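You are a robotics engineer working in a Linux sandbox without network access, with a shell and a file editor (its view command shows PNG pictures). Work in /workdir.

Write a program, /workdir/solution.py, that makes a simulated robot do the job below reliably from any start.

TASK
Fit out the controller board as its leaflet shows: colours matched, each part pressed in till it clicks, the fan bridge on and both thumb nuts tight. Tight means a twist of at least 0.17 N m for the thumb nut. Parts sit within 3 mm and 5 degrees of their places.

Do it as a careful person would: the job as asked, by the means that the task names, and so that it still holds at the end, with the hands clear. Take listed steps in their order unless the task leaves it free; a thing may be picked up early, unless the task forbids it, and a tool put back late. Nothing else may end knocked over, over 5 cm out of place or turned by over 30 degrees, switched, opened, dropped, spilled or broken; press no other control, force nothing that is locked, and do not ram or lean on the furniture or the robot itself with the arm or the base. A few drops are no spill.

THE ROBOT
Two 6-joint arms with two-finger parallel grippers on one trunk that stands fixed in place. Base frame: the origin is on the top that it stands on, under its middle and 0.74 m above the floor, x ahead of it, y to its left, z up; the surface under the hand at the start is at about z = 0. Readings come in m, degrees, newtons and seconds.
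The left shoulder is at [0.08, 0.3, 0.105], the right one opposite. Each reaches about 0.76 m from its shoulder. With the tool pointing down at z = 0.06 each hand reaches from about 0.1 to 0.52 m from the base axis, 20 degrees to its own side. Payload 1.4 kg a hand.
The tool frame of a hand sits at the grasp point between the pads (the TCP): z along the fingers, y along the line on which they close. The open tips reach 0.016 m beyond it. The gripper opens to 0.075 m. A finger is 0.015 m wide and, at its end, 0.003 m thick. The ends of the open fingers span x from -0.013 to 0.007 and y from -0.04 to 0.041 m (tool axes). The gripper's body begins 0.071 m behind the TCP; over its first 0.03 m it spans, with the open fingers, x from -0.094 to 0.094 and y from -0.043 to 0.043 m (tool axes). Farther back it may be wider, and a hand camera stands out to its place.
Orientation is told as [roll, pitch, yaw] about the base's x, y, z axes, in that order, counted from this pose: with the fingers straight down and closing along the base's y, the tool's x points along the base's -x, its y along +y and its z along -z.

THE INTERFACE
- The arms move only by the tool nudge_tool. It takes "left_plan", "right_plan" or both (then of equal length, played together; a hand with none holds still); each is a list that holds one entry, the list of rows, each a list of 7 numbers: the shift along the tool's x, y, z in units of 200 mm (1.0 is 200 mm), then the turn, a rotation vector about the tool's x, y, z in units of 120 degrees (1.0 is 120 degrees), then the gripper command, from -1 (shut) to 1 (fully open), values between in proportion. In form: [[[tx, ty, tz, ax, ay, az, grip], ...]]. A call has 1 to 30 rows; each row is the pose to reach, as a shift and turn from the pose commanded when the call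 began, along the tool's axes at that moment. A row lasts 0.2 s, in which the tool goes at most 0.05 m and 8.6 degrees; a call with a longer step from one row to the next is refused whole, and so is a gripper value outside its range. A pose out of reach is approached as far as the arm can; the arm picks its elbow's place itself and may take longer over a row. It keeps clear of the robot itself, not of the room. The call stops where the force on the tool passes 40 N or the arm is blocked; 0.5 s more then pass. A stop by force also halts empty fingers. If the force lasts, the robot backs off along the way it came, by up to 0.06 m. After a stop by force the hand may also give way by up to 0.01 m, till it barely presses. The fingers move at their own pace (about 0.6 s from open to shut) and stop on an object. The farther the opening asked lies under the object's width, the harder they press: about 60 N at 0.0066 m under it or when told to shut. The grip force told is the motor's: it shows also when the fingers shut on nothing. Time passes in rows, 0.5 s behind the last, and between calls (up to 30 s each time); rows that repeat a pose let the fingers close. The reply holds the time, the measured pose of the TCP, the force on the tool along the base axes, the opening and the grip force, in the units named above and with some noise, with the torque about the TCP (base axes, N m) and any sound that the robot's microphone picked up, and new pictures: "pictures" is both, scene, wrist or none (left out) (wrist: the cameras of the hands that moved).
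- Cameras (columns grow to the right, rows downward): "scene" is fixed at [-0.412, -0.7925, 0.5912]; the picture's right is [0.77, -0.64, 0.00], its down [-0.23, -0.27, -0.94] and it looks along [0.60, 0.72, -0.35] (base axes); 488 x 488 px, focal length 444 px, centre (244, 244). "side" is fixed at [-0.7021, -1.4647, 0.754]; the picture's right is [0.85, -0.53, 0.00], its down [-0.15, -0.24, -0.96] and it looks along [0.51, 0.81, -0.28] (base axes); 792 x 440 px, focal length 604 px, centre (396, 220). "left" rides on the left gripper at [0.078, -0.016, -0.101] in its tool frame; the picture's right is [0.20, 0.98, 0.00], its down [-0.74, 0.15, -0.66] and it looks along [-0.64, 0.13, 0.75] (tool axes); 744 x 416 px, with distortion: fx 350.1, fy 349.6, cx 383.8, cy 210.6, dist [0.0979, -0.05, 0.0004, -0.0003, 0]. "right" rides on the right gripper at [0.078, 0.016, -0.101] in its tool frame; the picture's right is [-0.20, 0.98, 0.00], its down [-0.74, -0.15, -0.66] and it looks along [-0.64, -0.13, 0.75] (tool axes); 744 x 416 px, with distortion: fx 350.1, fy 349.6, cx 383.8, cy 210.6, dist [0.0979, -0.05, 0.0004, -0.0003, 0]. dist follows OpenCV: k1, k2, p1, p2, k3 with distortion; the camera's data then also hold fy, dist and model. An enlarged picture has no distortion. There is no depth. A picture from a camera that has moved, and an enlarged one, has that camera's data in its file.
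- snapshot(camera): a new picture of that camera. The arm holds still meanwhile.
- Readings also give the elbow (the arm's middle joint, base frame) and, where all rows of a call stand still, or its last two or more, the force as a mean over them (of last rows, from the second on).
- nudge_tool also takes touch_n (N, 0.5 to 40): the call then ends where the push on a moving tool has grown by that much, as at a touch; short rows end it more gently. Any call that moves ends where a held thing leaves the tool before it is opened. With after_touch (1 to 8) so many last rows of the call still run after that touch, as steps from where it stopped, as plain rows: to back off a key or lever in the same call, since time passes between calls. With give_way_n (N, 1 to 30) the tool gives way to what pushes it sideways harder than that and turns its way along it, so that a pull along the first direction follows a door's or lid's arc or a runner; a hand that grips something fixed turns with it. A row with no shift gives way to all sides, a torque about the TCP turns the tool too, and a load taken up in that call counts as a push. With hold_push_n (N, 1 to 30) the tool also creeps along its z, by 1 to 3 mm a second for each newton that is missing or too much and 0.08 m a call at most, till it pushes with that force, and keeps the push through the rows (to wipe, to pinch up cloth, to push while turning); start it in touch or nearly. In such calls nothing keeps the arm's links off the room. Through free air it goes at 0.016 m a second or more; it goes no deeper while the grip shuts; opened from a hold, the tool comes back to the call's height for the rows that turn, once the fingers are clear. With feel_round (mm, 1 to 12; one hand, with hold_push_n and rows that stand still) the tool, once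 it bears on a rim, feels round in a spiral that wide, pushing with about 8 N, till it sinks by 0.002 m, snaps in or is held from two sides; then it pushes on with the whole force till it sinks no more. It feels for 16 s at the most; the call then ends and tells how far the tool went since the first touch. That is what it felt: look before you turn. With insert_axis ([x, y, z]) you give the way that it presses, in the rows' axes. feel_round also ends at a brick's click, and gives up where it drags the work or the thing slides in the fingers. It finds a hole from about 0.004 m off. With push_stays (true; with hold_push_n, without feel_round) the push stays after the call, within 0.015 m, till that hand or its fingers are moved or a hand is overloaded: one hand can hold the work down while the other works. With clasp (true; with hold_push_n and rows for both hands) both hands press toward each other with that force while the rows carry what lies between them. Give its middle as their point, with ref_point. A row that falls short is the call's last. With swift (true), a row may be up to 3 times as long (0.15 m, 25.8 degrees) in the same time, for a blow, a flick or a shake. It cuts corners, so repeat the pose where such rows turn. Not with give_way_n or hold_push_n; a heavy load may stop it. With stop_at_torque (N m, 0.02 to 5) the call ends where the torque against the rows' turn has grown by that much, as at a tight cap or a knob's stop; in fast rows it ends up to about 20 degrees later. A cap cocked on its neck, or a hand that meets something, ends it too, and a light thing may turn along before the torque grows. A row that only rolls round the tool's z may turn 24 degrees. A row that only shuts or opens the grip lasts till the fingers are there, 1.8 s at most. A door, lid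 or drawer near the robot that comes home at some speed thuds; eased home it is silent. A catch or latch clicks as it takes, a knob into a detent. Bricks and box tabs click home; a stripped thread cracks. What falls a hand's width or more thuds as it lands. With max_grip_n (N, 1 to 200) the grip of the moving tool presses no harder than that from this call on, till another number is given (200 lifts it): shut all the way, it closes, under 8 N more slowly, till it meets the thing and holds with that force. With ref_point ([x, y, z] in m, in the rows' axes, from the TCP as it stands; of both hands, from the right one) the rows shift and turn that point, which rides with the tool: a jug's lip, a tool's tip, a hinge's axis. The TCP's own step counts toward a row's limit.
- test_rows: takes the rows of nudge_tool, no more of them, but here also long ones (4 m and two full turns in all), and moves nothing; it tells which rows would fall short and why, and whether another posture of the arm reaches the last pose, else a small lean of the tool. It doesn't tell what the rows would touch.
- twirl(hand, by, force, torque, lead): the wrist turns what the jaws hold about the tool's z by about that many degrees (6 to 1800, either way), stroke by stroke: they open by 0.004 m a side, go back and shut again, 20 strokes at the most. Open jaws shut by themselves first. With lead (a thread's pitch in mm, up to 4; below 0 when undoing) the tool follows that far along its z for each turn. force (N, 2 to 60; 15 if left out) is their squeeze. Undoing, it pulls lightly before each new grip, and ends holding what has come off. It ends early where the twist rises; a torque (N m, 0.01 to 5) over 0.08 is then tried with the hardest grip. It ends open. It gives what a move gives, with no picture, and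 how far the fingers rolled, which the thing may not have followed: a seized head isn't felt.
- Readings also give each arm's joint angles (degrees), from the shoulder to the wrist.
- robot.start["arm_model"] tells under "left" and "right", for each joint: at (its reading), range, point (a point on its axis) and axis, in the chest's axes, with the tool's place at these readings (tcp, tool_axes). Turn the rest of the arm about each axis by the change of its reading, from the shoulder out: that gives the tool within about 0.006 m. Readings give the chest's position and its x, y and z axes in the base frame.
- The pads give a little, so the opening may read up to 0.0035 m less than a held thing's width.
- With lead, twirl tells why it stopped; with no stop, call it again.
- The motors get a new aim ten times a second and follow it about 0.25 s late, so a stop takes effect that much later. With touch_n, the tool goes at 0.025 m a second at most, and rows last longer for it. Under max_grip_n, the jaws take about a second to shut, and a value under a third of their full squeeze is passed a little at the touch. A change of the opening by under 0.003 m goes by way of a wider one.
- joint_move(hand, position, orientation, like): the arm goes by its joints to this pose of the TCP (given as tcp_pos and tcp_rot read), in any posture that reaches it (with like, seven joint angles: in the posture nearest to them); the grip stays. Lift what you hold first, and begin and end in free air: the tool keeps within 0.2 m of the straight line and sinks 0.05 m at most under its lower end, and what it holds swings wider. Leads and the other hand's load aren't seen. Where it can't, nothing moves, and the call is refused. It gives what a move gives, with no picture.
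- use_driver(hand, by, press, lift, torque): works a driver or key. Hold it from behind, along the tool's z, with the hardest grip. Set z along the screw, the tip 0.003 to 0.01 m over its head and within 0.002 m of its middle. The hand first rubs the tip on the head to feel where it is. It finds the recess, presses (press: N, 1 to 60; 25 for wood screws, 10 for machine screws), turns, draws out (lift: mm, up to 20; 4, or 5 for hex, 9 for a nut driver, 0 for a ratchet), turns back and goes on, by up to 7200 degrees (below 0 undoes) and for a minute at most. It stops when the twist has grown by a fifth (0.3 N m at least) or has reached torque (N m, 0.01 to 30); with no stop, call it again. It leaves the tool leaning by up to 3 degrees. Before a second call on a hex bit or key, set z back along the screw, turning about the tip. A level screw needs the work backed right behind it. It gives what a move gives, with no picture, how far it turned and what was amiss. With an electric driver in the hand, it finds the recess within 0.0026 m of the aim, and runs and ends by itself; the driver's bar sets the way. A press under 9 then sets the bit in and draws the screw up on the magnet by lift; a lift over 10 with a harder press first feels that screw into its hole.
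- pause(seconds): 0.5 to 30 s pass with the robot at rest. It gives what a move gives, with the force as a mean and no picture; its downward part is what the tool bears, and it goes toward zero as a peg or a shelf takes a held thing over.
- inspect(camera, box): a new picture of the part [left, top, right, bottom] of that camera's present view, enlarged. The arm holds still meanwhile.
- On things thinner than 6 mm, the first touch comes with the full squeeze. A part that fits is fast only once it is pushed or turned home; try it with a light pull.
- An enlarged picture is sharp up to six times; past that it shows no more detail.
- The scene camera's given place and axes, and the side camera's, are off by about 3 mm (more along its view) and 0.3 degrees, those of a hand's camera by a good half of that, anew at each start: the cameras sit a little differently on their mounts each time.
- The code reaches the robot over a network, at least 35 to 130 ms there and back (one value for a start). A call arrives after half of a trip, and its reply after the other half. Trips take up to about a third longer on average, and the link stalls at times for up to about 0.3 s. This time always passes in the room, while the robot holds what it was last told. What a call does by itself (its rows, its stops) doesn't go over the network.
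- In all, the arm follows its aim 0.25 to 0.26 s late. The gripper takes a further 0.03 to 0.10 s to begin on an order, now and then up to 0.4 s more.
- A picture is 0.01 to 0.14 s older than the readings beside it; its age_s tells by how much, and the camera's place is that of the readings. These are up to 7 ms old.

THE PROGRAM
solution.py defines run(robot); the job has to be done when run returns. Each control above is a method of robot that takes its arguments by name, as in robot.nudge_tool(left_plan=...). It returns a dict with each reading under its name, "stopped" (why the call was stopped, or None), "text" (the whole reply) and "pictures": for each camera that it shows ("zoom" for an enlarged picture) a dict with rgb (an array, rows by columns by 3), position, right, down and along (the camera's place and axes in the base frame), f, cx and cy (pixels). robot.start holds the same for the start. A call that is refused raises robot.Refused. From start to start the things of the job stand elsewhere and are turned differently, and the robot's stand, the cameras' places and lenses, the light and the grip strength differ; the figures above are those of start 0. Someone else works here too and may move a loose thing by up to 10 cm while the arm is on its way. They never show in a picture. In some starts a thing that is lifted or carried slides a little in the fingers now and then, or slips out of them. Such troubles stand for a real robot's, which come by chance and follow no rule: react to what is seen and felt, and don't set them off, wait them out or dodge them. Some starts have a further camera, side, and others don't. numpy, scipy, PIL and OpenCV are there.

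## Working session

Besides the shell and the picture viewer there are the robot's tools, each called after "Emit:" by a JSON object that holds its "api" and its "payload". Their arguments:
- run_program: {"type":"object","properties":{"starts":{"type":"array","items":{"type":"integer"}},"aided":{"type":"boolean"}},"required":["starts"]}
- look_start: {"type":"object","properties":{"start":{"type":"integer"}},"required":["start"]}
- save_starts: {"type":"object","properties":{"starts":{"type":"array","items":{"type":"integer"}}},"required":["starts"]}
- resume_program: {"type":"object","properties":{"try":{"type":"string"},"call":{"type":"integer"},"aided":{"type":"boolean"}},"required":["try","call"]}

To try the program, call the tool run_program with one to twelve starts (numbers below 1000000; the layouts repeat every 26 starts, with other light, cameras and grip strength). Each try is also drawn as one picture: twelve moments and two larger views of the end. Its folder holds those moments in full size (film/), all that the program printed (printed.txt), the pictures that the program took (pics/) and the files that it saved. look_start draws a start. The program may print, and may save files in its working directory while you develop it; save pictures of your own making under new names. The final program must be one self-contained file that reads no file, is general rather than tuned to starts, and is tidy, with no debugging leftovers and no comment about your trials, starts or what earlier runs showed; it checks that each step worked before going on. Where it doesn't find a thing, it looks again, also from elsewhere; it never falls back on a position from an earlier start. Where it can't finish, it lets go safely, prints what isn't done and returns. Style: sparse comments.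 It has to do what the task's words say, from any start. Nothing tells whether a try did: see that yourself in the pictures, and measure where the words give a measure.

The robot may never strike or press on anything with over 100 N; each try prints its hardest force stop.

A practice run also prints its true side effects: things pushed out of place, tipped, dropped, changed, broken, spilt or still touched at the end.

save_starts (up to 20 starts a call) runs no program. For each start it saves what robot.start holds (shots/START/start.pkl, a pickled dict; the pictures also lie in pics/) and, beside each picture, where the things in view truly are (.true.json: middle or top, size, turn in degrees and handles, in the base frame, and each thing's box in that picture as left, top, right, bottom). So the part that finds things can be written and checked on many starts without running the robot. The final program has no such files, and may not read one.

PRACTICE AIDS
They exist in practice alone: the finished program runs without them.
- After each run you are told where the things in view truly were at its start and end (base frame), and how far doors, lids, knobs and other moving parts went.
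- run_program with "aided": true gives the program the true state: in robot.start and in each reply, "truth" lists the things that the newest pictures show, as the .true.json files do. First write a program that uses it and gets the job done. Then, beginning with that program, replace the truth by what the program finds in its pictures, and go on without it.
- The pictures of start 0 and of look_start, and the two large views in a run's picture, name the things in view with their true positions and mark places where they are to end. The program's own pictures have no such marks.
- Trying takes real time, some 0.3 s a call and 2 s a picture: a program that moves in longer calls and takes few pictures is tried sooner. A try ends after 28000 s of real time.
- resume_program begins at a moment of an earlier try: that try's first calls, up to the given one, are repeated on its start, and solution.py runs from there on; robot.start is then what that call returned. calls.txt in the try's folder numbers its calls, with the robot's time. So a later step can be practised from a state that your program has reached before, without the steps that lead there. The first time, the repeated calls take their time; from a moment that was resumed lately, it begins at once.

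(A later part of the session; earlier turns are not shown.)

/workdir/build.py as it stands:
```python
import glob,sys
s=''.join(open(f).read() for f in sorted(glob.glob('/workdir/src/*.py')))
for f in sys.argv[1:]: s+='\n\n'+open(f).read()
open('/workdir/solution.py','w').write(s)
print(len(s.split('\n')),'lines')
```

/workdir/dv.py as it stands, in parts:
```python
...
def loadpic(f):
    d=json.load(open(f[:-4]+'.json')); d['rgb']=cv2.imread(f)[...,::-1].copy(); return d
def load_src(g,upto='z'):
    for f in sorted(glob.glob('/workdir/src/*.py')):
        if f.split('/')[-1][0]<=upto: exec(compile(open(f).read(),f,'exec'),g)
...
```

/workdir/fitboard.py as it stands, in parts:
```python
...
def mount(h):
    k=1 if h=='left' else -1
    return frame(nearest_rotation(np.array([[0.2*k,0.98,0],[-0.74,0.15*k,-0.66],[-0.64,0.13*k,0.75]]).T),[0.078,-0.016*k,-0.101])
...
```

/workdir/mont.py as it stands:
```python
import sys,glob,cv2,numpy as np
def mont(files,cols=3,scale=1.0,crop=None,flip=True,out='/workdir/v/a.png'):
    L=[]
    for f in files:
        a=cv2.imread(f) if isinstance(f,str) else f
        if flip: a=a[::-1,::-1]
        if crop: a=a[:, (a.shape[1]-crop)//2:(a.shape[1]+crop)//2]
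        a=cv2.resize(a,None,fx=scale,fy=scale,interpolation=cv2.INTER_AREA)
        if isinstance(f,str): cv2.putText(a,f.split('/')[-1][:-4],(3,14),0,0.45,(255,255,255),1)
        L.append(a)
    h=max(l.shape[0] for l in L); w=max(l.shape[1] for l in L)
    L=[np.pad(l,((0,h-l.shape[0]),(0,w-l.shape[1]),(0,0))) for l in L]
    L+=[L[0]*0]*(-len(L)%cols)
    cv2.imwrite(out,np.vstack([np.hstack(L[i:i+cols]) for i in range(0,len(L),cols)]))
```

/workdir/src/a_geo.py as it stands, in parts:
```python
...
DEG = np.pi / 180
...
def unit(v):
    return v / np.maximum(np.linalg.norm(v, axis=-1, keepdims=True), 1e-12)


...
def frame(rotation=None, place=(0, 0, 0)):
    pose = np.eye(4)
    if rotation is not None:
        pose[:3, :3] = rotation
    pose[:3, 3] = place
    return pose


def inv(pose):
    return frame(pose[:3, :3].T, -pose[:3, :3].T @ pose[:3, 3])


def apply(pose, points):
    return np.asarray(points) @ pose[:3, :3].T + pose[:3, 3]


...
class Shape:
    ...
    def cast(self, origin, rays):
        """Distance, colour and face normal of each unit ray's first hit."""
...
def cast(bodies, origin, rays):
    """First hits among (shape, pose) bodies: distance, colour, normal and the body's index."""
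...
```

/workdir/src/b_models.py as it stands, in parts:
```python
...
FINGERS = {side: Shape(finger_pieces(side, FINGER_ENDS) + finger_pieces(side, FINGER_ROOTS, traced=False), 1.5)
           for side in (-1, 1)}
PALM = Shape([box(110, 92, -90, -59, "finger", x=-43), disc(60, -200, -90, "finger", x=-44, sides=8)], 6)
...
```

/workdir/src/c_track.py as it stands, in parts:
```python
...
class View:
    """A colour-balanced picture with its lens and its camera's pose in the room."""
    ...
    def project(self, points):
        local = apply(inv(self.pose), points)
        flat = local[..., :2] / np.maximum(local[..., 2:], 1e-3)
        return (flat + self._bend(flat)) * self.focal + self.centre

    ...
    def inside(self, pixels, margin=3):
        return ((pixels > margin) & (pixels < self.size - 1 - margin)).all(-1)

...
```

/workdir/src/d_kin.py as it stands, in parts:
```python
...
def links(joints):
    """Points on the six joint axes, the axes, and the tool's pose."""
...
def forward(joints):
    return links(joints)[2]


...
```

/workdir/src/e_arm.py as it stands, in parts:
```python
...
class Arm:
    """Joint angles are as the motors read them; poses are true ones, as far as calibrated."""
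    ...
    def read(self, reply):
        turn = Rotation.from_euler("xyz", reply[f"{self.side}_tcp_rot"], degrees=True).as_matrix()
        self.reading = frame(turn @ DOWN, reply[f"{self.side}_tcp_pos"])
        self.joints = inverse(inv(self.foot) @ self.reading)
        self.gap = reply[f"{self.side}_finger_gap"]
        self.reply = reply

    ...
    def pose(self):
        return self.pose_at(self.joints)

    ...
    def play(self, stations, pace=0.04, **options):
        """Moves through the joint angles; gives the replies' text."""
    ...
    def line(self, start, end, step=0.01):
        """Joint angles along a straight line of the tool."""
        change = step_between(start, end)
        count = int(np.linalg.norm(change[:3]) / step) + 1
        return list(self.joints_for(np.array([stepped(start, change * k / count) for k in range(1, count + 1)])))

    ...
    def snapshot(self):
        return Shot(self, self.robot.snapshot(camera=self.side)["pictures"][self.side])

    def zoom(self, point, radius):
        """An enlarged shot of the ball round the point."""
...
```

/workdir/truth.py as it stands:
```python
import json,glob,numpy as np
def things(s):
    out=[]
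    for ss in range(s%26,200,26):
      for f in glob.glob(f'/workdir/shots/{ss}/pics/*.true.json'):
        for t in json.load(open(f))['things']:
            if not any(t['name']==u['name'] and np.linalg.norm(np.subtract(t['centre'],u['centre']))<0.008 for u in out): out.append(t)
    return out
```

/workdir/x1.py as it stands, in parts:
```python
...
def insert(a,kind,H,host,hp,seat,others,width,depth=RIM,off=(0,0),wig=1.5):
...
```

```bash
cd /workdir; cut -c1-260 runs/012_start0/log.txt; python -c "
from mont import *
fs=sorted(glob.glob('runs/012_start0/fit*.jpg'))
mont(fs[:12],3,0.62)"
```

```text
grasp (1, 1, 0)
pick purple driver module 0.5474006116207951 [ 7.54 -5.7   0.44  0.02  0.05 -2.09]
 at grasp [-1.68 -0.69  0.23 -0.26  0.17  0.08] [-1.3, -4.0, -1.7]
[] 0.032 60.2 [-0.96  0.17 -0.71 -0.03  0.01  0.07]
 sight 0.36 0.84 inhand [ 0.51  0.73 -0.17  0.41 -1.05  0.23] host [-2.08  0.22 -0.13 -0.07  0.05  0.04]
 sight 0.41 0.82 inhand [ 0.37  0.15  0.07 -0.1   0.42  0.03] host [ 0.1   0.32 -0.04 -0.01  0.02  0.03]
 hover err [-1.74  0.12  8.1   0.38  0.32 -0.01]
[]  after descent [ 0.75  0.29  4.15  0.29 -0.38  0.08] [0.8, -0.3, 2.8]
  f 4 [-0.3  -1.72 -1.18 -0.11  0.02 -0.  ] [0.4, 0.3, 3.9] []
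  f 8 [-0.75 -2.15 -1.76 -0.22  0.11 -0.1 ] [-1.9, -0.4, 6.5] []
  f 12 [-1.72 -1.97 -2.24 -0.32  0.31  0.01] [-1.4, -0.4, 9.5] []
  f 16 [-2.12 -2.51 -2.72 -0.43  0.51 -0.19] [-0.4, -0.9, 13.4] []
  f 20 [-1.99 -3.14 -3.   -0.53  0.61 -0.28] [1.3, 1.7, 17.0] []
  f 25 [-3.83 -3.63 -4.66 -0.63  0.91 -0.28] [0.3, 0.3, 20.5] []
  f 30 [-6.11 -4.23 -8.35 -0.84  1.81 -0.26] [-1.1, -0.3, 23.2] []
 sight 0.24 0.62 inhand [ 0.11  0.12 -0.11 -0.28  0.55  0.04] host [-4.62 -1.95 -3.77  0.08  0.1   0.09]
 seated [-1.49 -2.25 -4.3  -0.38  1.41 -0.4 ]
grasp (0, 1, 0)
pick purple heat sink 0.09950738916256156 [-0.46 -0.47  0.    0.02  0.    0.59]
 at grasp [-0.04 -1.21  2.1   0.12 -0.04 -0.1 ] [-1.7, -4.5, -0.6]
[] 0.013 59.8 [ 0.47 -0.93  2.1   0.12 -0.04 -0.1 ]
 sight 0.1 0.74 inhand [ 0.68  0.3   0.59 -0.74 -0.26 -0.04] host [-0.82 -0.9   1.14 -0.01 -0.    0.  ]
 sight 0.11 0.81 inhand [ 0.44 -0.02  0.23  0.01  0.05  0.07] host [-0.25 -0.23  0.53 -0.01 -0.    0.01]
 hover err [-2.31 -0.08  6.18 -0.09  0.37 -0.01]
[]  after descent [ 0.16  0.62  0.91  0.11 -0.23 -0.  ] [0.0, 0.4, 0.3]
  f 4 [ 2.11  0.37 -1.13  0.12 -0.63  0.  ] [1.0, 0.3, 2.5] []
  f 8 [ 4.6   1.02 -2.79  0.02 -1.23  0.01] [-0.6, -0.7, 5.5] []
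  f 12 [ 5.34  0.56 -3.57 -0.09 -1.14 -0.09] [-2.1, -0.1, 7.4] []
  f 16 [ 5.08  1.2  -4.17 -0.19 -1.14  0.  ] [0.2, 0.2, 12.2] []
  f 20 [ 5.25  0.61 -4.66 -0.19 -1.14 -0.1 ] [-2.1, 0.1, 14.6] []
  f 25 [ 5.75  0.6  -5.46 -0.18 -1.13  0.  ] [0.7, 0.1, 21.4] []
  f 30 [ 5.28 -0.12 -6.55 -0.29 -1.04 -0.1 ] [0.0, -0.2, 26.0] []
 sight 0.04 0.11 inhand [ 0.1   0.04  0.02  0.1   0.   -0.12] host [ 1.02 -0.41  0.84 -0.    0.    0.01]
 seated [ 4.16  0.34 -7.4  -0.38 -1.03  0.01]
grasp (0, -1, 10)
pick relay 0.026427061310782242 [ 0.78 -0.2  -0.04 -0.    0.01 -0.06]
 at grasp [ 2.21 -0.51 13.77 -1.23 -1.39  0.04] [0.2, 3.2, 8.5]
[] 0.0 43.8 [ 3.27 -3.86 13.81 -1.54 -1.82 -0.31]
 sight 0.0 0.84 inhand [ 0.04  0.61  0.03  0.33 -0.02  0.26] host [-1.94 -0.69  0.81 -0.02  0.06  0.05]
 sight 0.02 0.84 inhand [-0.46  0.3  -0.21 -0.01  0.08  0.04] host [ 0.28 -0.2   0.03 -0.06  0.07 -0.05]
 hover err [ 1.27  0.41 11.71  0.04  0.07  0.05]
[]  after descent [ 2.57  0.6   2.21  0.33 -0.33 -0.01] [-0.1, 0.2, 1.5]
  f 4 [ 8.19  0.72 -4.74 -0.15 -1.23  0.21] [0.5, -0.5, 1.2] []
  f 8 [ 14.76   1.52 -12.18  -0.23  -2.43   0.25] [-0.7, -0.7, 1.9] []
  f 12 [ 19.54   0.19 -20.71  -0.71  -3.23   0.36] [-1.5, -0.6, 0.3] []
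  f 16 [ 23.3    0.31 -24.15  -0.9   -3.93   0.4 ] [-0.1, 0.9, 5.2] []
  f 20 [ 23.89   0.31 -24.84  -1.    -4.04   0.42] [-1.1, -1.0, 8.1] []
  f 25 [ 23.8    0.32 -25.44  -1.1   -4.04   0.44] [-3.9, -2.9, 11.2] []
  f 30 [ 24.16  -0.28 -26.23  -1.1   -4.03   0.44] [-5.1, -1.7, 16.2] []
 sight 0.12 0.83 inhand [-0.89 -0.72 -0.57 -0.4   0.57 -0.02] host [ 2.25 -1.11 -2.03 -0.07 -0.03 -0.02]
 seated [ 22.86   0.1  -23.73  -0.62  -3.44   0.4 ]
grasp (1, -1, 0)
pick terminal block 0.8269085411942555 [-0.27 -2.88 -1.   -0.    0.   -1.64]
 at grasp [-0.15 -0.39  0.84 -0.02 -0.11  0.25] [-1.1, -0.9, 0.9]
[] 0.0128 59.9 [-0.15 -0.39  0.94 -0.02 -0.11  0.25]
 sight 0.52 0.72 inhand [ 0.32 -0.91 -0.61 -0.15 -0.26  0.05] host [ 0.41  0.37  0.63  0.05 -0.04 -0.01]
 sight 0.51 0.62 inhand [ 0.42 -0.1  -0.57  0.15  0.03 -0.  ] host [-0.04 -0.26 -0.02  0.01 -0.02  0.  ]
 hover err [-0.2  -0.28 10.29 -0.17  0.16  0.13]
[]  after descent [ 0.04  0.33  1.69 -0.07 -0.05 -0.07] [-0.6, -1.0, 1.6]
  f 4 [-0.45  1.28  1.28  0.02  0.05 -0.07] [0.5, -1.4, 4.5] []
  f 8 [-0.5   1.04 -0.19 -0.08  0.15 -0.07] [-2.1, -1.4, 6.7] ['heard: snap']
  f 12 [-0.93  1.39 -0.5   0.02  0.25 -0.07] [0.9, -0.4, 10.9] []
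  f 16 [-1.02  1.59 -0.89  0.02  0.25 -0.17] [0.3, -0.6, 13.7] []
  f 20 [-1.07  1.4  -1.39  0.02  0.35 -0.17] [-1.7, -2.9, 16.9] []
  f 25 [-0.89  1.2  -1.68  0.02  0.35 -0.27] [-1.6, -1.0, 23.1] []
  f 30 [-1.68 -0.36 -3.24 -0.18  0.65 -0.27] [-0.9, -0.6, 26.9] []
 sight 0.38 0.46 inhand [ 0.03 -0.05 -0.31  0.14  0.29 -0.24] host [-1.5  -0.3  -1.82 -0.01 -0.   -0.03]
 seated [-0.15 -0.12 -1.1  -0.46  0.52  0.01]
grasp (0, 1, 0)
pick blue fuse 0.0 [0. 0. 0. 0. 0. 0.]
 at grasp [ 1.44 -0.19 13.87 -0.27 -1.43  0.02] [-2.9, 1.2, 3.8]
[] 0.0001 46.1 [ 1.95 -0.1  11.69 -0.14 -1.37  0.02]
 sight 0.19 0.87 inhand [-0.85 -0.06 -0.31  0.49  0.23  0.01] host [-1.41 -0.3  -0.32 -0.1   0.06  0.06]
 sight 0.15 0.87 inhand [-0.51 -0.08 -0.26  0.42  0.13  0.05] host [ 0.25 -0.15  0.09 -0.02  0.01 -0.07]
 hover err [-1.58 -1.85 10.14 -0.59  0.44  0.07]
[]  after descent [ 2.45 -0.12  1.84 -0.08 -0.55 -0.01] [-0.4, 0.9, 1.5]
  f 4 [-0.07 -1.04 -3.38 -0.49  0.04  0.07] [0.2, -0.7, 2.0] []
  f 8 [ 0.07 -2.27 -8.33 -0.69  0.34 -0.04] [-1.0, 1.4, 0.5] []
  f 12 [ -0.38  -3.84 -14.26  -1.09   0.64  -0.15] [0.0, 1.0, 1.4] []
  f 16 [ -1.06  -6.45 -18.66  -2.09   0.83   0.04] [0.3, 0.4, 4.3] []
  f 20 [ -0.91  -7.23 -18.86  -2.09   0.83  -0.06] [-1.8, -1.6, 4.9] []
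  f 25 [ -0.92  -7.61 -19.25  -2.19   0.83  -0.17] [-0.6, 0.4, 11.0] []
  f 30 [ -1.17  -7.48 -19.63  -2.29   0.93  -0.07] [-1.0, -0.4, 15.2] []
 sight 0.15 0.86 inhand [-0.01  1.22  0.2   0.54 -0.03  0.17] host [ 0.02 -0.98 -1.7  -0.12 -0.01 -0.02]
 seated [ -1.11  -5.3  -18.29  -2.72   0.92  -0.22]
```

View /workdir/v/a.png

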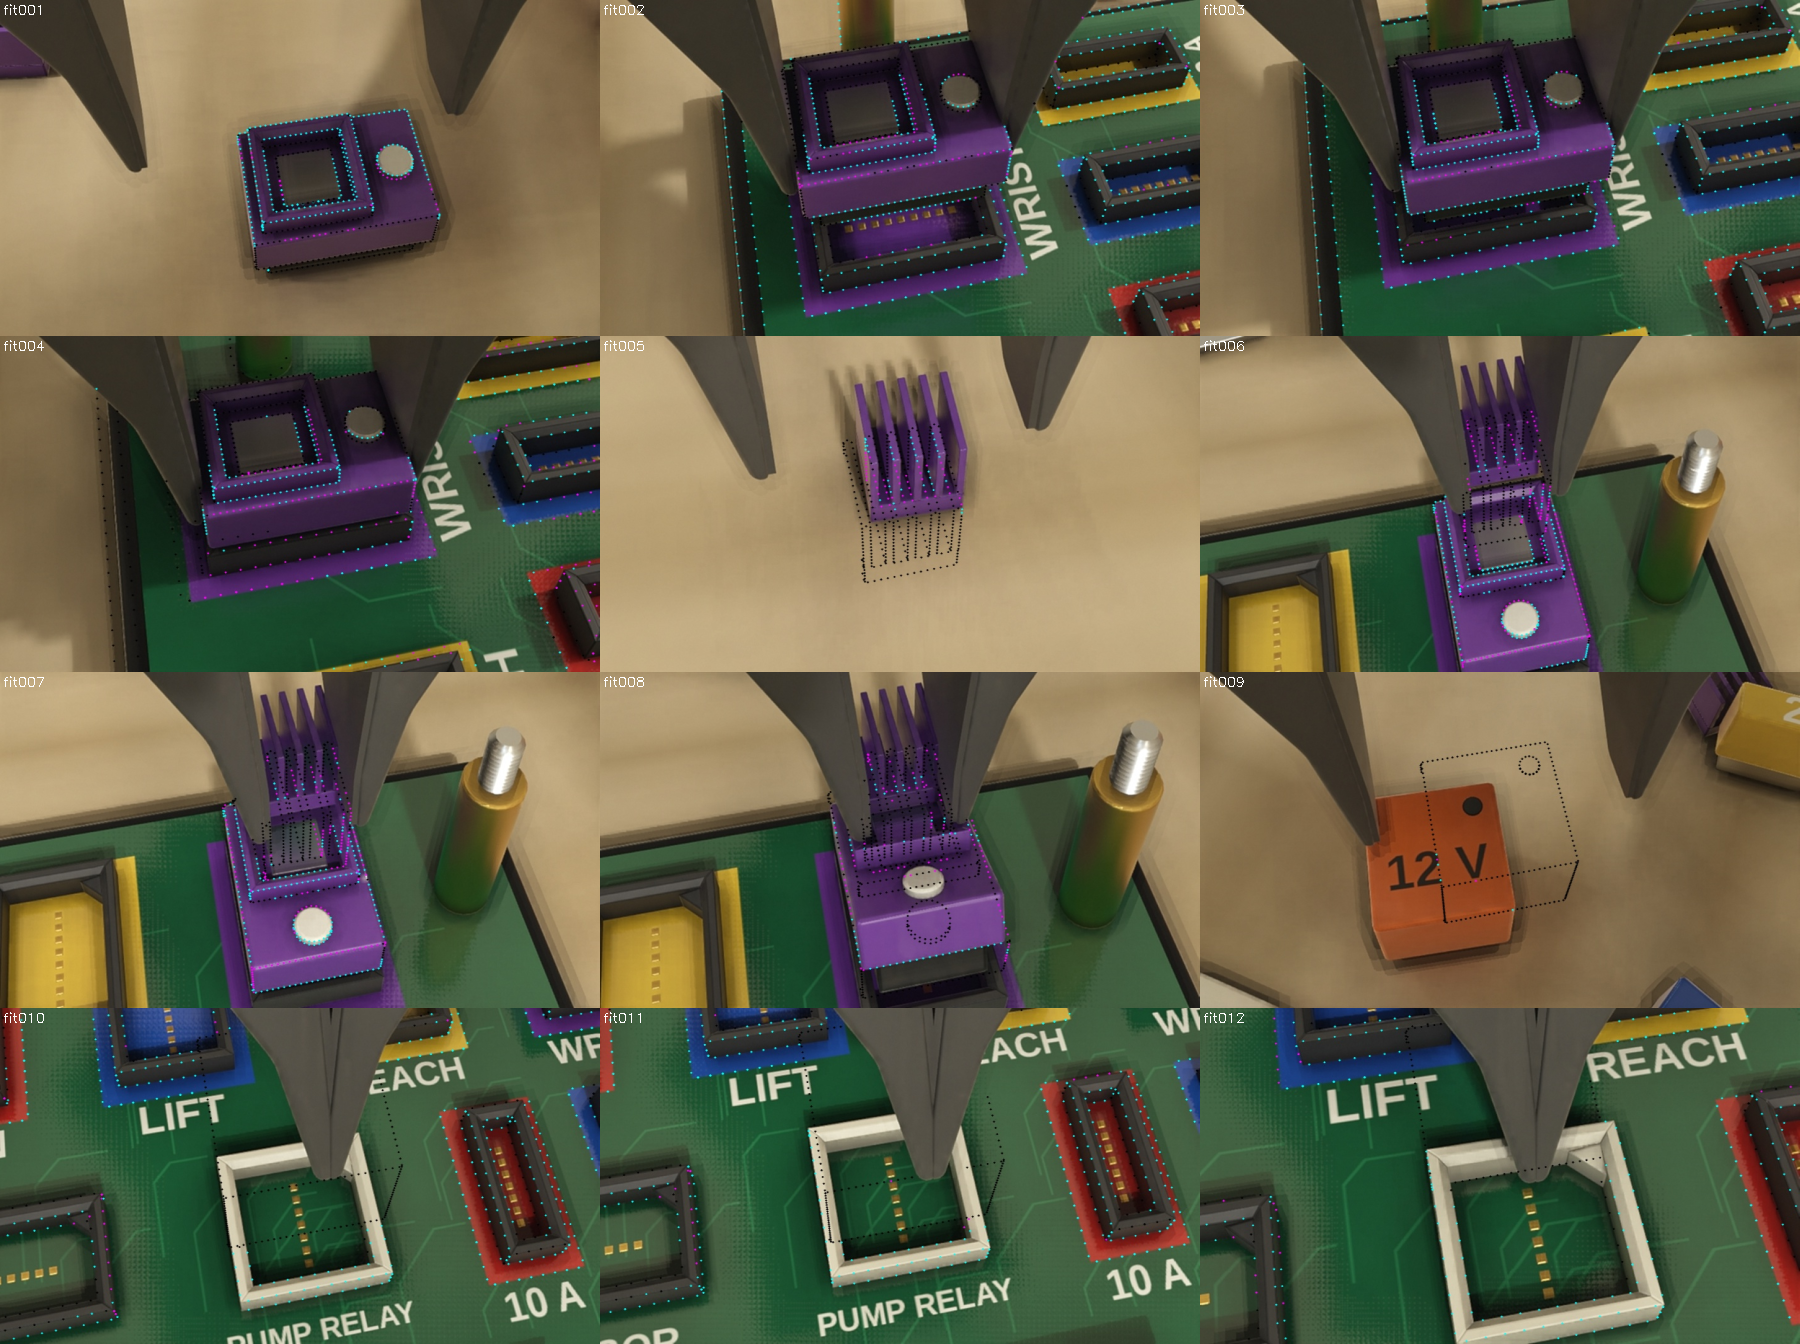

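```bash
cd /workdir; ls runs/012_start0/pics/*.png | head -20 | tr '\n' ' '; python -c "
from mont import *
fs=sorted(glob.glob('runs/012_start0/pics/*zoom.png'))
mont([fs[2],fs[3],fs[5],fs[15]],2,1.25)"
```

```text
runs/012_start0/pics/000_left.png runs/012_start0/pics/000_right.png runs/012_start0/pics/000_scene.png runs/012_start0/pics/000_side.png runs/012_start0/pics/004_zoom.png runs/012_start0/pics/012_zoom.png runs/012_start0/pics/014_zoom.png runs/012_start0/pics/025_zoom.png runs/012_start0/pics/033_zoom.png runs/012_start0/pics/039_zoom.png runs/012_start0/pics/042_zoom.png runs/012_start0/pics/053_zoom.png runs/012_start0/pics/060_zoom.png runs/012_start0/pics/068_zoom.png runs/012_start0/pics/071_zoom.png runs/012_start0/pics/082_zoom.png runs/012_start0/pics/088_zoom.png runs/012_start0/pics/094_zoom.png runs/012_start0/pics/096_zoom.png runs/012_start0/pics/106_zoom.png 
```

View /workdir/v/a.png

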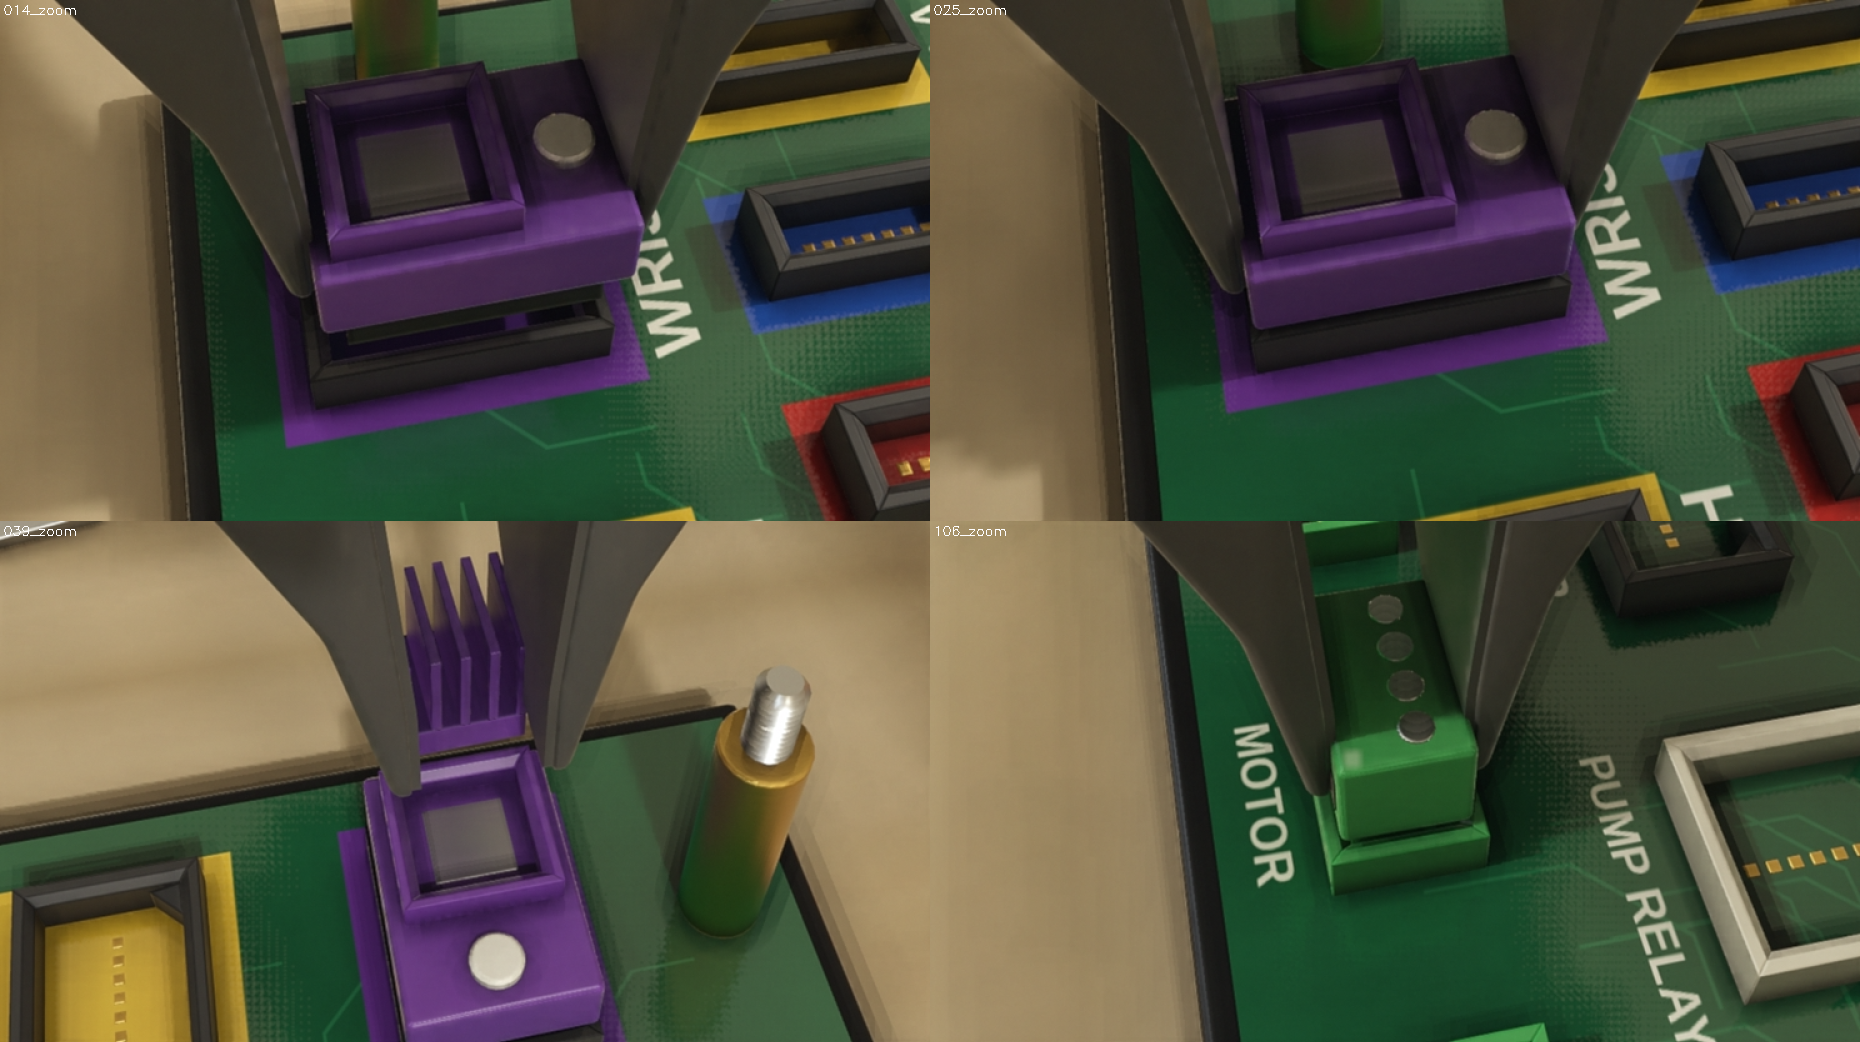

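```bash
cd /workdir
cat > sv.py <<'E'
from dv import *
load_src(globals(),'d')
from truth import things
from fitboard import mount
P=np.array([t['centre'][:2] for s in range(26) for t in things(s)])
print(P.min(0),P.max(0)); r=np.minimum(np.hypot(P[:,0]-.06,P[:,1]-.3),np.hypot(P[:,0]-.06,P[:,1]+.3)); print(np.sort(r)[:14],np.sort(r)[-14:])
g=np.stack(np.meshgrid(np.arange(-.05,.75,.005),np.arange(-.8,.8,.005),indexing='ij'),-1); G=np.c_[g.reshape(-1,2),np.zeros(g.size//2)]
pic=loadpic('start0/pics/000_right.png'); cnt=np.zeros(len(G)); res=np.full(len(G),9.)
exec(open('svq.py').read())
for h,k in(('right',-1),('left',1)):
    for q in SURVEY:
        q=np.array(q,float); 
        if k==1: q=q*[-1,1,1,1,-1,-1]+[0,0,0,0,180,0]
        T=frame(None,[.06,.3*k,0])@forward(q*DEG); v=View(pic,T@mount(h),(1,1,1)); px=v.project(G); ok=v.inside(px,6)&(apply(inv(v.pose),G)[:,2]>.05)
        e=v.pose[:3,3]; gr=[(FINGERS[s],T@frame(place=Y*s*GAP/2)) for s in FINGERS]+[(PALM,T)]
        ok[ok]=cast(gr,e,unit(G[ok]-e))[3]<0; d=np.linalg.norm(G-e,axis=1); ok&=d<.55
        cnt+=ok; res[ok]=np.minimum(res[ok],d[ok])
        if k==-1: print(q,T[:3,3],e,v.pose[:3,2],links(q*DEG)[0][2])
im=np.hstack([cv2.applyColorMap(np.uint8(np.clip(a,0,255)).reshape(g.shape[:2]),cv2.COLORMAP_JET)[::-1,::-1] for a in (cnt*42,(res-.2)/.35*255)]); im=cv2.resize(im,None,fx=2.8,fy=2.8,interpolation=0)
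for p in P:
    for o in (0,320): cv2.circle(im,(int(((.8-p[1])/.005+o)*2.8),int((.75-p[0])/.005*2.8)),2,(255,255,255),-1)
cv2.imwrite('v/a.png',im)
E
cat > svq.py <<'E'
GAP=0.0
SURVEY=[(-45,-15,85,80,90,0),(-10,-15,85,80,90,0),(30,-15,85,80,90,0),(65,-15,85,80,90,0),(60,0,85,80,65,80),(10,0,85,80,65,80),(-40,0,85,80,65,80)]
E
python sv.py
```

```text
[ 0.02 -0.42] [0.61 0.63]
[0.07 0.08 0.08 0.08 0.09 0.1  0.1  0.1  0.1  0.11 0.11 0.11 0.11 0.11] [0.52 0.52 0.52 0.52 0.53 0.53 0.53 0.54 0.54 0.54 0.55 0.55 0.55 0.57]
[-45. -15.  85.  80.  90.   0.] [ 0.23 -0.47  0.27] [ 0.16 -0.38  0.32] [ 0.57 -0.75 -0.33] [-0.03  0.03  0.36]
[-10. -15.  85.  80.  90.   0.] [ 0.3  -0.34  0.27] [ 0.19 -0.31  0.32] [ 0.9  -0.29 -0.33] [-0.05  0.01  0.36]
[ 30. -15.  85.  80.  90.   0.] [ 0.27 -0.18  0.27] [ 0.16 -0.22  0.32] [ 0.88  0.35 -0.33] [-0.04 -0.02  0.36]
[ 65. -15.  85.  80.  90.   0.] [ 0.16 -0.08  0.27] [ 0.1  -0.18  0.32] [ 0.51  0.79 -0.33] [-0.02 -0.04  0.36]
[60.  0. 85. 80. 65. 80.] [0.12 0.02 0.25] [0.08 0.01 0.37] [ 0.36  0.06 -0.93] [0.01 0.02 0.37]
[10.  0. 85. 80. 65. 80.] [ 0.34 -0.14  0.25] [ 0.31 -0.12  0.37] [ 0.28 -0.23 -0.93] [0.02 0.   0.37]
[-40.   0.  85.  80.  65.  80.] [ 0.36 -0.41  0.25] [ 0.36 -0.37  0.37] [-0.   -0.36 -0.93] [ 0.02 -0.01  0.37]
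```

View /workdir/v/a.png

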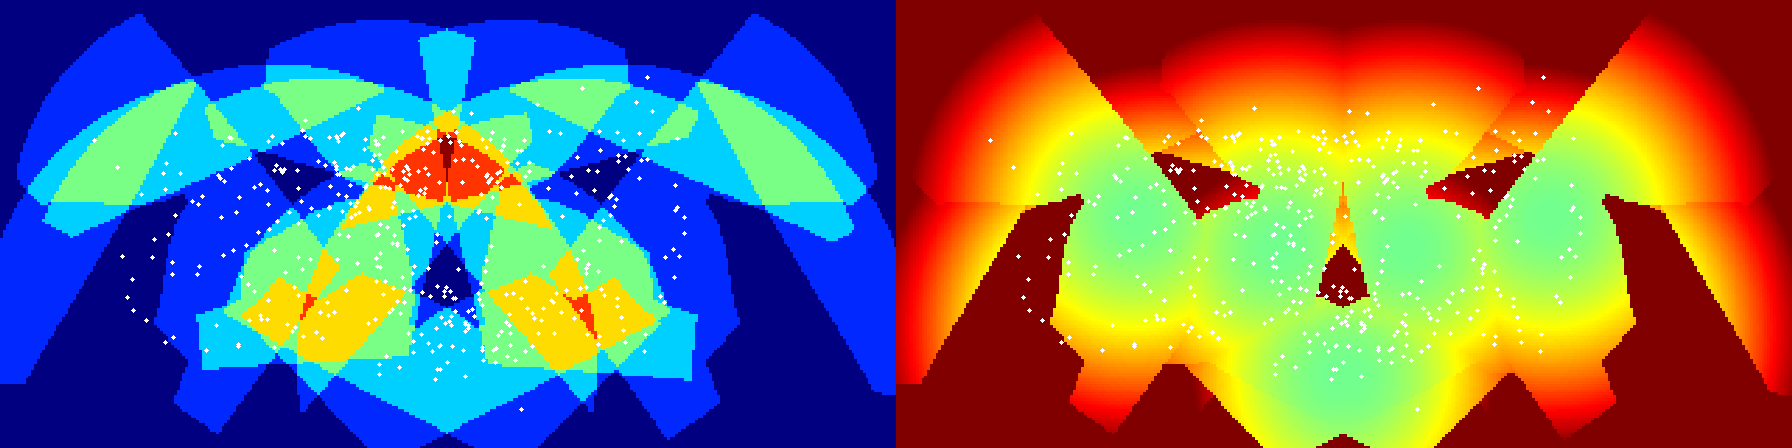

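```bash
cd /workdir; cat > sv2.py <<'E'
from dv import *
load_src(globals(),'d')
from fitboard import mount
g=np.stack(np.meshgrid(np.arange(0.0,.66,.02),np.arange(-.7,.71,.02),indexing='ij'),-1); G=np.c_[g.reshape(-1,2),np.zeros(g.size//2)]
r=np.minimum(np.hypot(G[:,0]-.06,G[:,1]-.3),np.hypot(G[:,0]-.06,G[:,1]+.3)); G=G[(r>.06)&(r<.6)&(np.abs(G[:,1])<.67)]
pic=loadpic('start0/pics/000_right.png')
def cov(q):
    out=np.zeros(len(G))
    for h,k in(('right',-1),('left',1)):
        qq=np.array(q,float)
        if k==1: qq=qq*[-1,1,1,1,-1,-1]+[0,0,0,0,180,0]
        T=frame(None,[.06,.3*k,0])@forward(qq*DEG); v=View(pic,T@mount(h),(1,1,1)); px=v.project(G); ok=v.inside(px,12)&(apply(inv(v.pose),G)[:,2]>.05)
        e=v.pose[:3,3]; gr=[(FINGERS[s],T@frame(place=Y*s*.003)) for s in FINGERS]+[(PALM,T)]
        ok[ok]=cast(gr,e,unit(G[ok]-e))[3]<0; d=np.linalg.norm(G-e,axis=1); out+=ok*np.clip((.62-d)/.2,0,1)
    return out
best=[]
import itertools
for q2,q3,q4,q5,q6 in itertools.product((-5,5,15),(75,90),(70,85),(50,60,70),(60,80,100)):
    T=forward(np.array([0,q2,q3,q4,q5,q6])*DEG)
    if T[2,3]<.2 or np.hypot(*T[:2,3])>.37: continue
    A=[(j,q2,q3,q4,q5,q6) for j in range(-75,76,15)]+[(j,q2,q3,q4,180-q5,-q6) for j in range(-75,76,15)]
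    ok=[]
    for q in A:
        p=forward(np.array(q)*DEG)[:3,3]+[.06,-.3,0]
        if -.56<p[1]<0.03: ok.append(q)
    C=[cov(q) for q in ok]; tot=np.zeros(len(G)); sel=[]; f=lambda t:(1-np.exp(-t*1.2)).mean()
    for n in range(7):
        i=max(range(len(ok)),key=lambda i:f(tot+C[i])); tot+=C[i]; sel.append(ok[i])
    best.append((f(tot),(tot<.5).mean(),T[:3,3].round(2),sorted(sel,key=lambda q:(q[4],q[0]))))
for b in sorted(best,key=lambda b:-b[0])[:5]: print(b)
E
time python sv2.py
```

```text
(np.float64(0.9103264029614174), np.float64(0.017433414043583534), array([0.3 , 0.14, 0.23]), [(-45, 5, 90, 85, 50, 100), (-15, 5, 90, 85, 50, 100), (0, 5, 90, 85, 50, 100), (-15, 5, 90, 85, 130, -100), (-15, 5, 90, 85, 130, -100), (15, 5, 90, 85, 130, -100), (60, 5, 90, 85, 130, -100)])
(np.float64(0.9037579664804507), np.float64(0.006779661016949152), array([0.27, 0.14, 0.28]), [(-60, -5, 90, 85, 50, 100), (-30, -5, 90, 85, 50, 100), (0, -5, 90, 85, 50, 100), (-30, -5, 90, 85, 130, -100), (-15, -5, 90, 85, 130, -100), (0, -5, 90, 85, 130, -100), (45, -5, 90, 85, 130, -100)])
(np.float64(0.8931087870912563), np.float64(0.03583535108958838), array([0.28, 0.12, 0.26]), [(-60, -5, 90, 85, 60, 100), (-15, -5, 90, 85, 60, 100), (0, -5, 90, 85, 60, 100), (15, -5, 90, 85, 60, 100), (-30, -5, 90, 85, 120, -100), (-15, -5, 90, 85, 120, -100), (30, -5, 90, 85, 120, -100)])
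(np.float64(0.8835768166769798), np.float64(0.03631961259079903), array([0.3 , 0.12, 0.21]), [(-30, 5, 90, 85, 60, 100), (0, 5, 90, 85, 60, 100), (15, 5, 90, 85, 60, 100), (-30, 5, 90, 85, 120, -100), (-15, 5, 90, 85, 120, -100), (15, 5, 90, 85, 120, -100), (45, 5, 90, 85, 120, -100)])
(np.float64(0.8617921800606444), np.float64(0.05569007263922518), array([0.28, 0.1 , 0.24]), [(-75, -5, 90, 85, 70, 100), (-30, -5, 90, 85, 70, 100), (-15, -5, 90, 85, 70, 100), (15, -5, 90, 85, 70, 100), (30, -5, 90, 85, 70, 100), (-30, -5, 90, 85, 110, -100), (0, -5, 90, 85, 110, -100)])
real	0m19.194s
user	0m13.648s
sys	0m5.496s
```

```bash
cd /workdir; df -h . | tail -1; du -sh runs; cat > devlib.py <<'E'
"""dev helpers: record / replay of robot replies"""
import pickle,glob,os,cv2,numpy as np,time
class Recorder:
    def __init__(s,robot,n0=0):
        s._r=robot; s.start=robot.start; s.Refused=robot.Refused; s.f=open('replies.pkl','wb'); s.n=n0; s.t=0; s.real=0; s._dump('start',{},robot.start)
    def _dump(s,name,kw,o):
        o={k:v for k,v in dict(o).items()}
        o['pictures']={c:{k:v for k,v in p.items() if k!='rgb'} for c,p in (o.get('pictures') or {}).items()}
        pickle.dump((s.n,name,kw,o),s.f); s.f.flush()
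    def __getattr__(s,name):
        def call(**kw):
            t=time.time(); s.n+=1; o=getattr(s._r,name)(**kw); s.real+=time.time()-t; s.t=o.get('t',s.t); s._dump(name,kw,o); return o
        return call
def records(run):
    d=glob.glob(f'/workdir/runs/{run}*')[0]; f=open(d+'/replies.pkl','rb'); out=[]
    while True:
        try: out.append(pickle.load(f))
        except EOFError: return d,out
class EndOfLog(BaseException): pass
class Replayer:
    class Refused(Exception): pass
    def __init__(s,run):
        s.d,s.L=records(run); s.i=0; s.n=0; s.t=0; s.real=0; s.start=s._load(s.L[0])
    def _load(s,rec):
        n,name,kw,o=rec; o=dict(o); o['pictures']={c:dict(p) for c,p in o['pictures'].items()}
        for c,p in o['pictures'].items():
            if c in('scene','side'): continue
            im=cv2.imread(f'{s.d}/pics/{n:03d}_{c}.png'); p['rgb']=im[...,::-1].copy()
        s.n=n; s.t=o.get('t',s.t); return o
    def __getattr__(s,name):
        def call(**kw):
            s.i+=1
            if s.i>=len(s.L) or s.L[s.i][1]!=name: raise EndOfLog(f'{s.i} {name}')
            return s._load(s.L[s.i])
        return call
E
cat > x2.py <<'E'
import sys; sys.path.insert(0,'/workdir')
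from devlib import Recorder
SURVEY=[(-20,130,-100),(15,130,-100),(50,130,-100),(80,130,-100),(30,50,100),(0,50,100),(-30,50,100),(-60,50,100)]
def posture(a,q):
    q=np.array(q,float)
    return (q if a.sign<0 else q*[-1,1,1,1,-1,-1]+[0,0,0,0,180,0])*DEG
def run(robot):
    robot=Recorder(robot); arms=[Arm(robot,h) for h in('left','right')]
    for a in arms:
        park=posture(a,(-45,-10,90,85,90,0)); a.opening=0.004
        a.play([np.r_[a.joints[0],park[1:5],a.joints[5]]])
        for j,s,r in SURVEY:
            q=posture(a,(j,0,90,85,s,r)); a.play([q,q],pace=.048); a.snapshot()
        a.play([park],pace=.048)
E
python build.py x2.py
```

```text
/dev/vda        252G  1.8G   80G   3% /
233M	runs
725 lines
```

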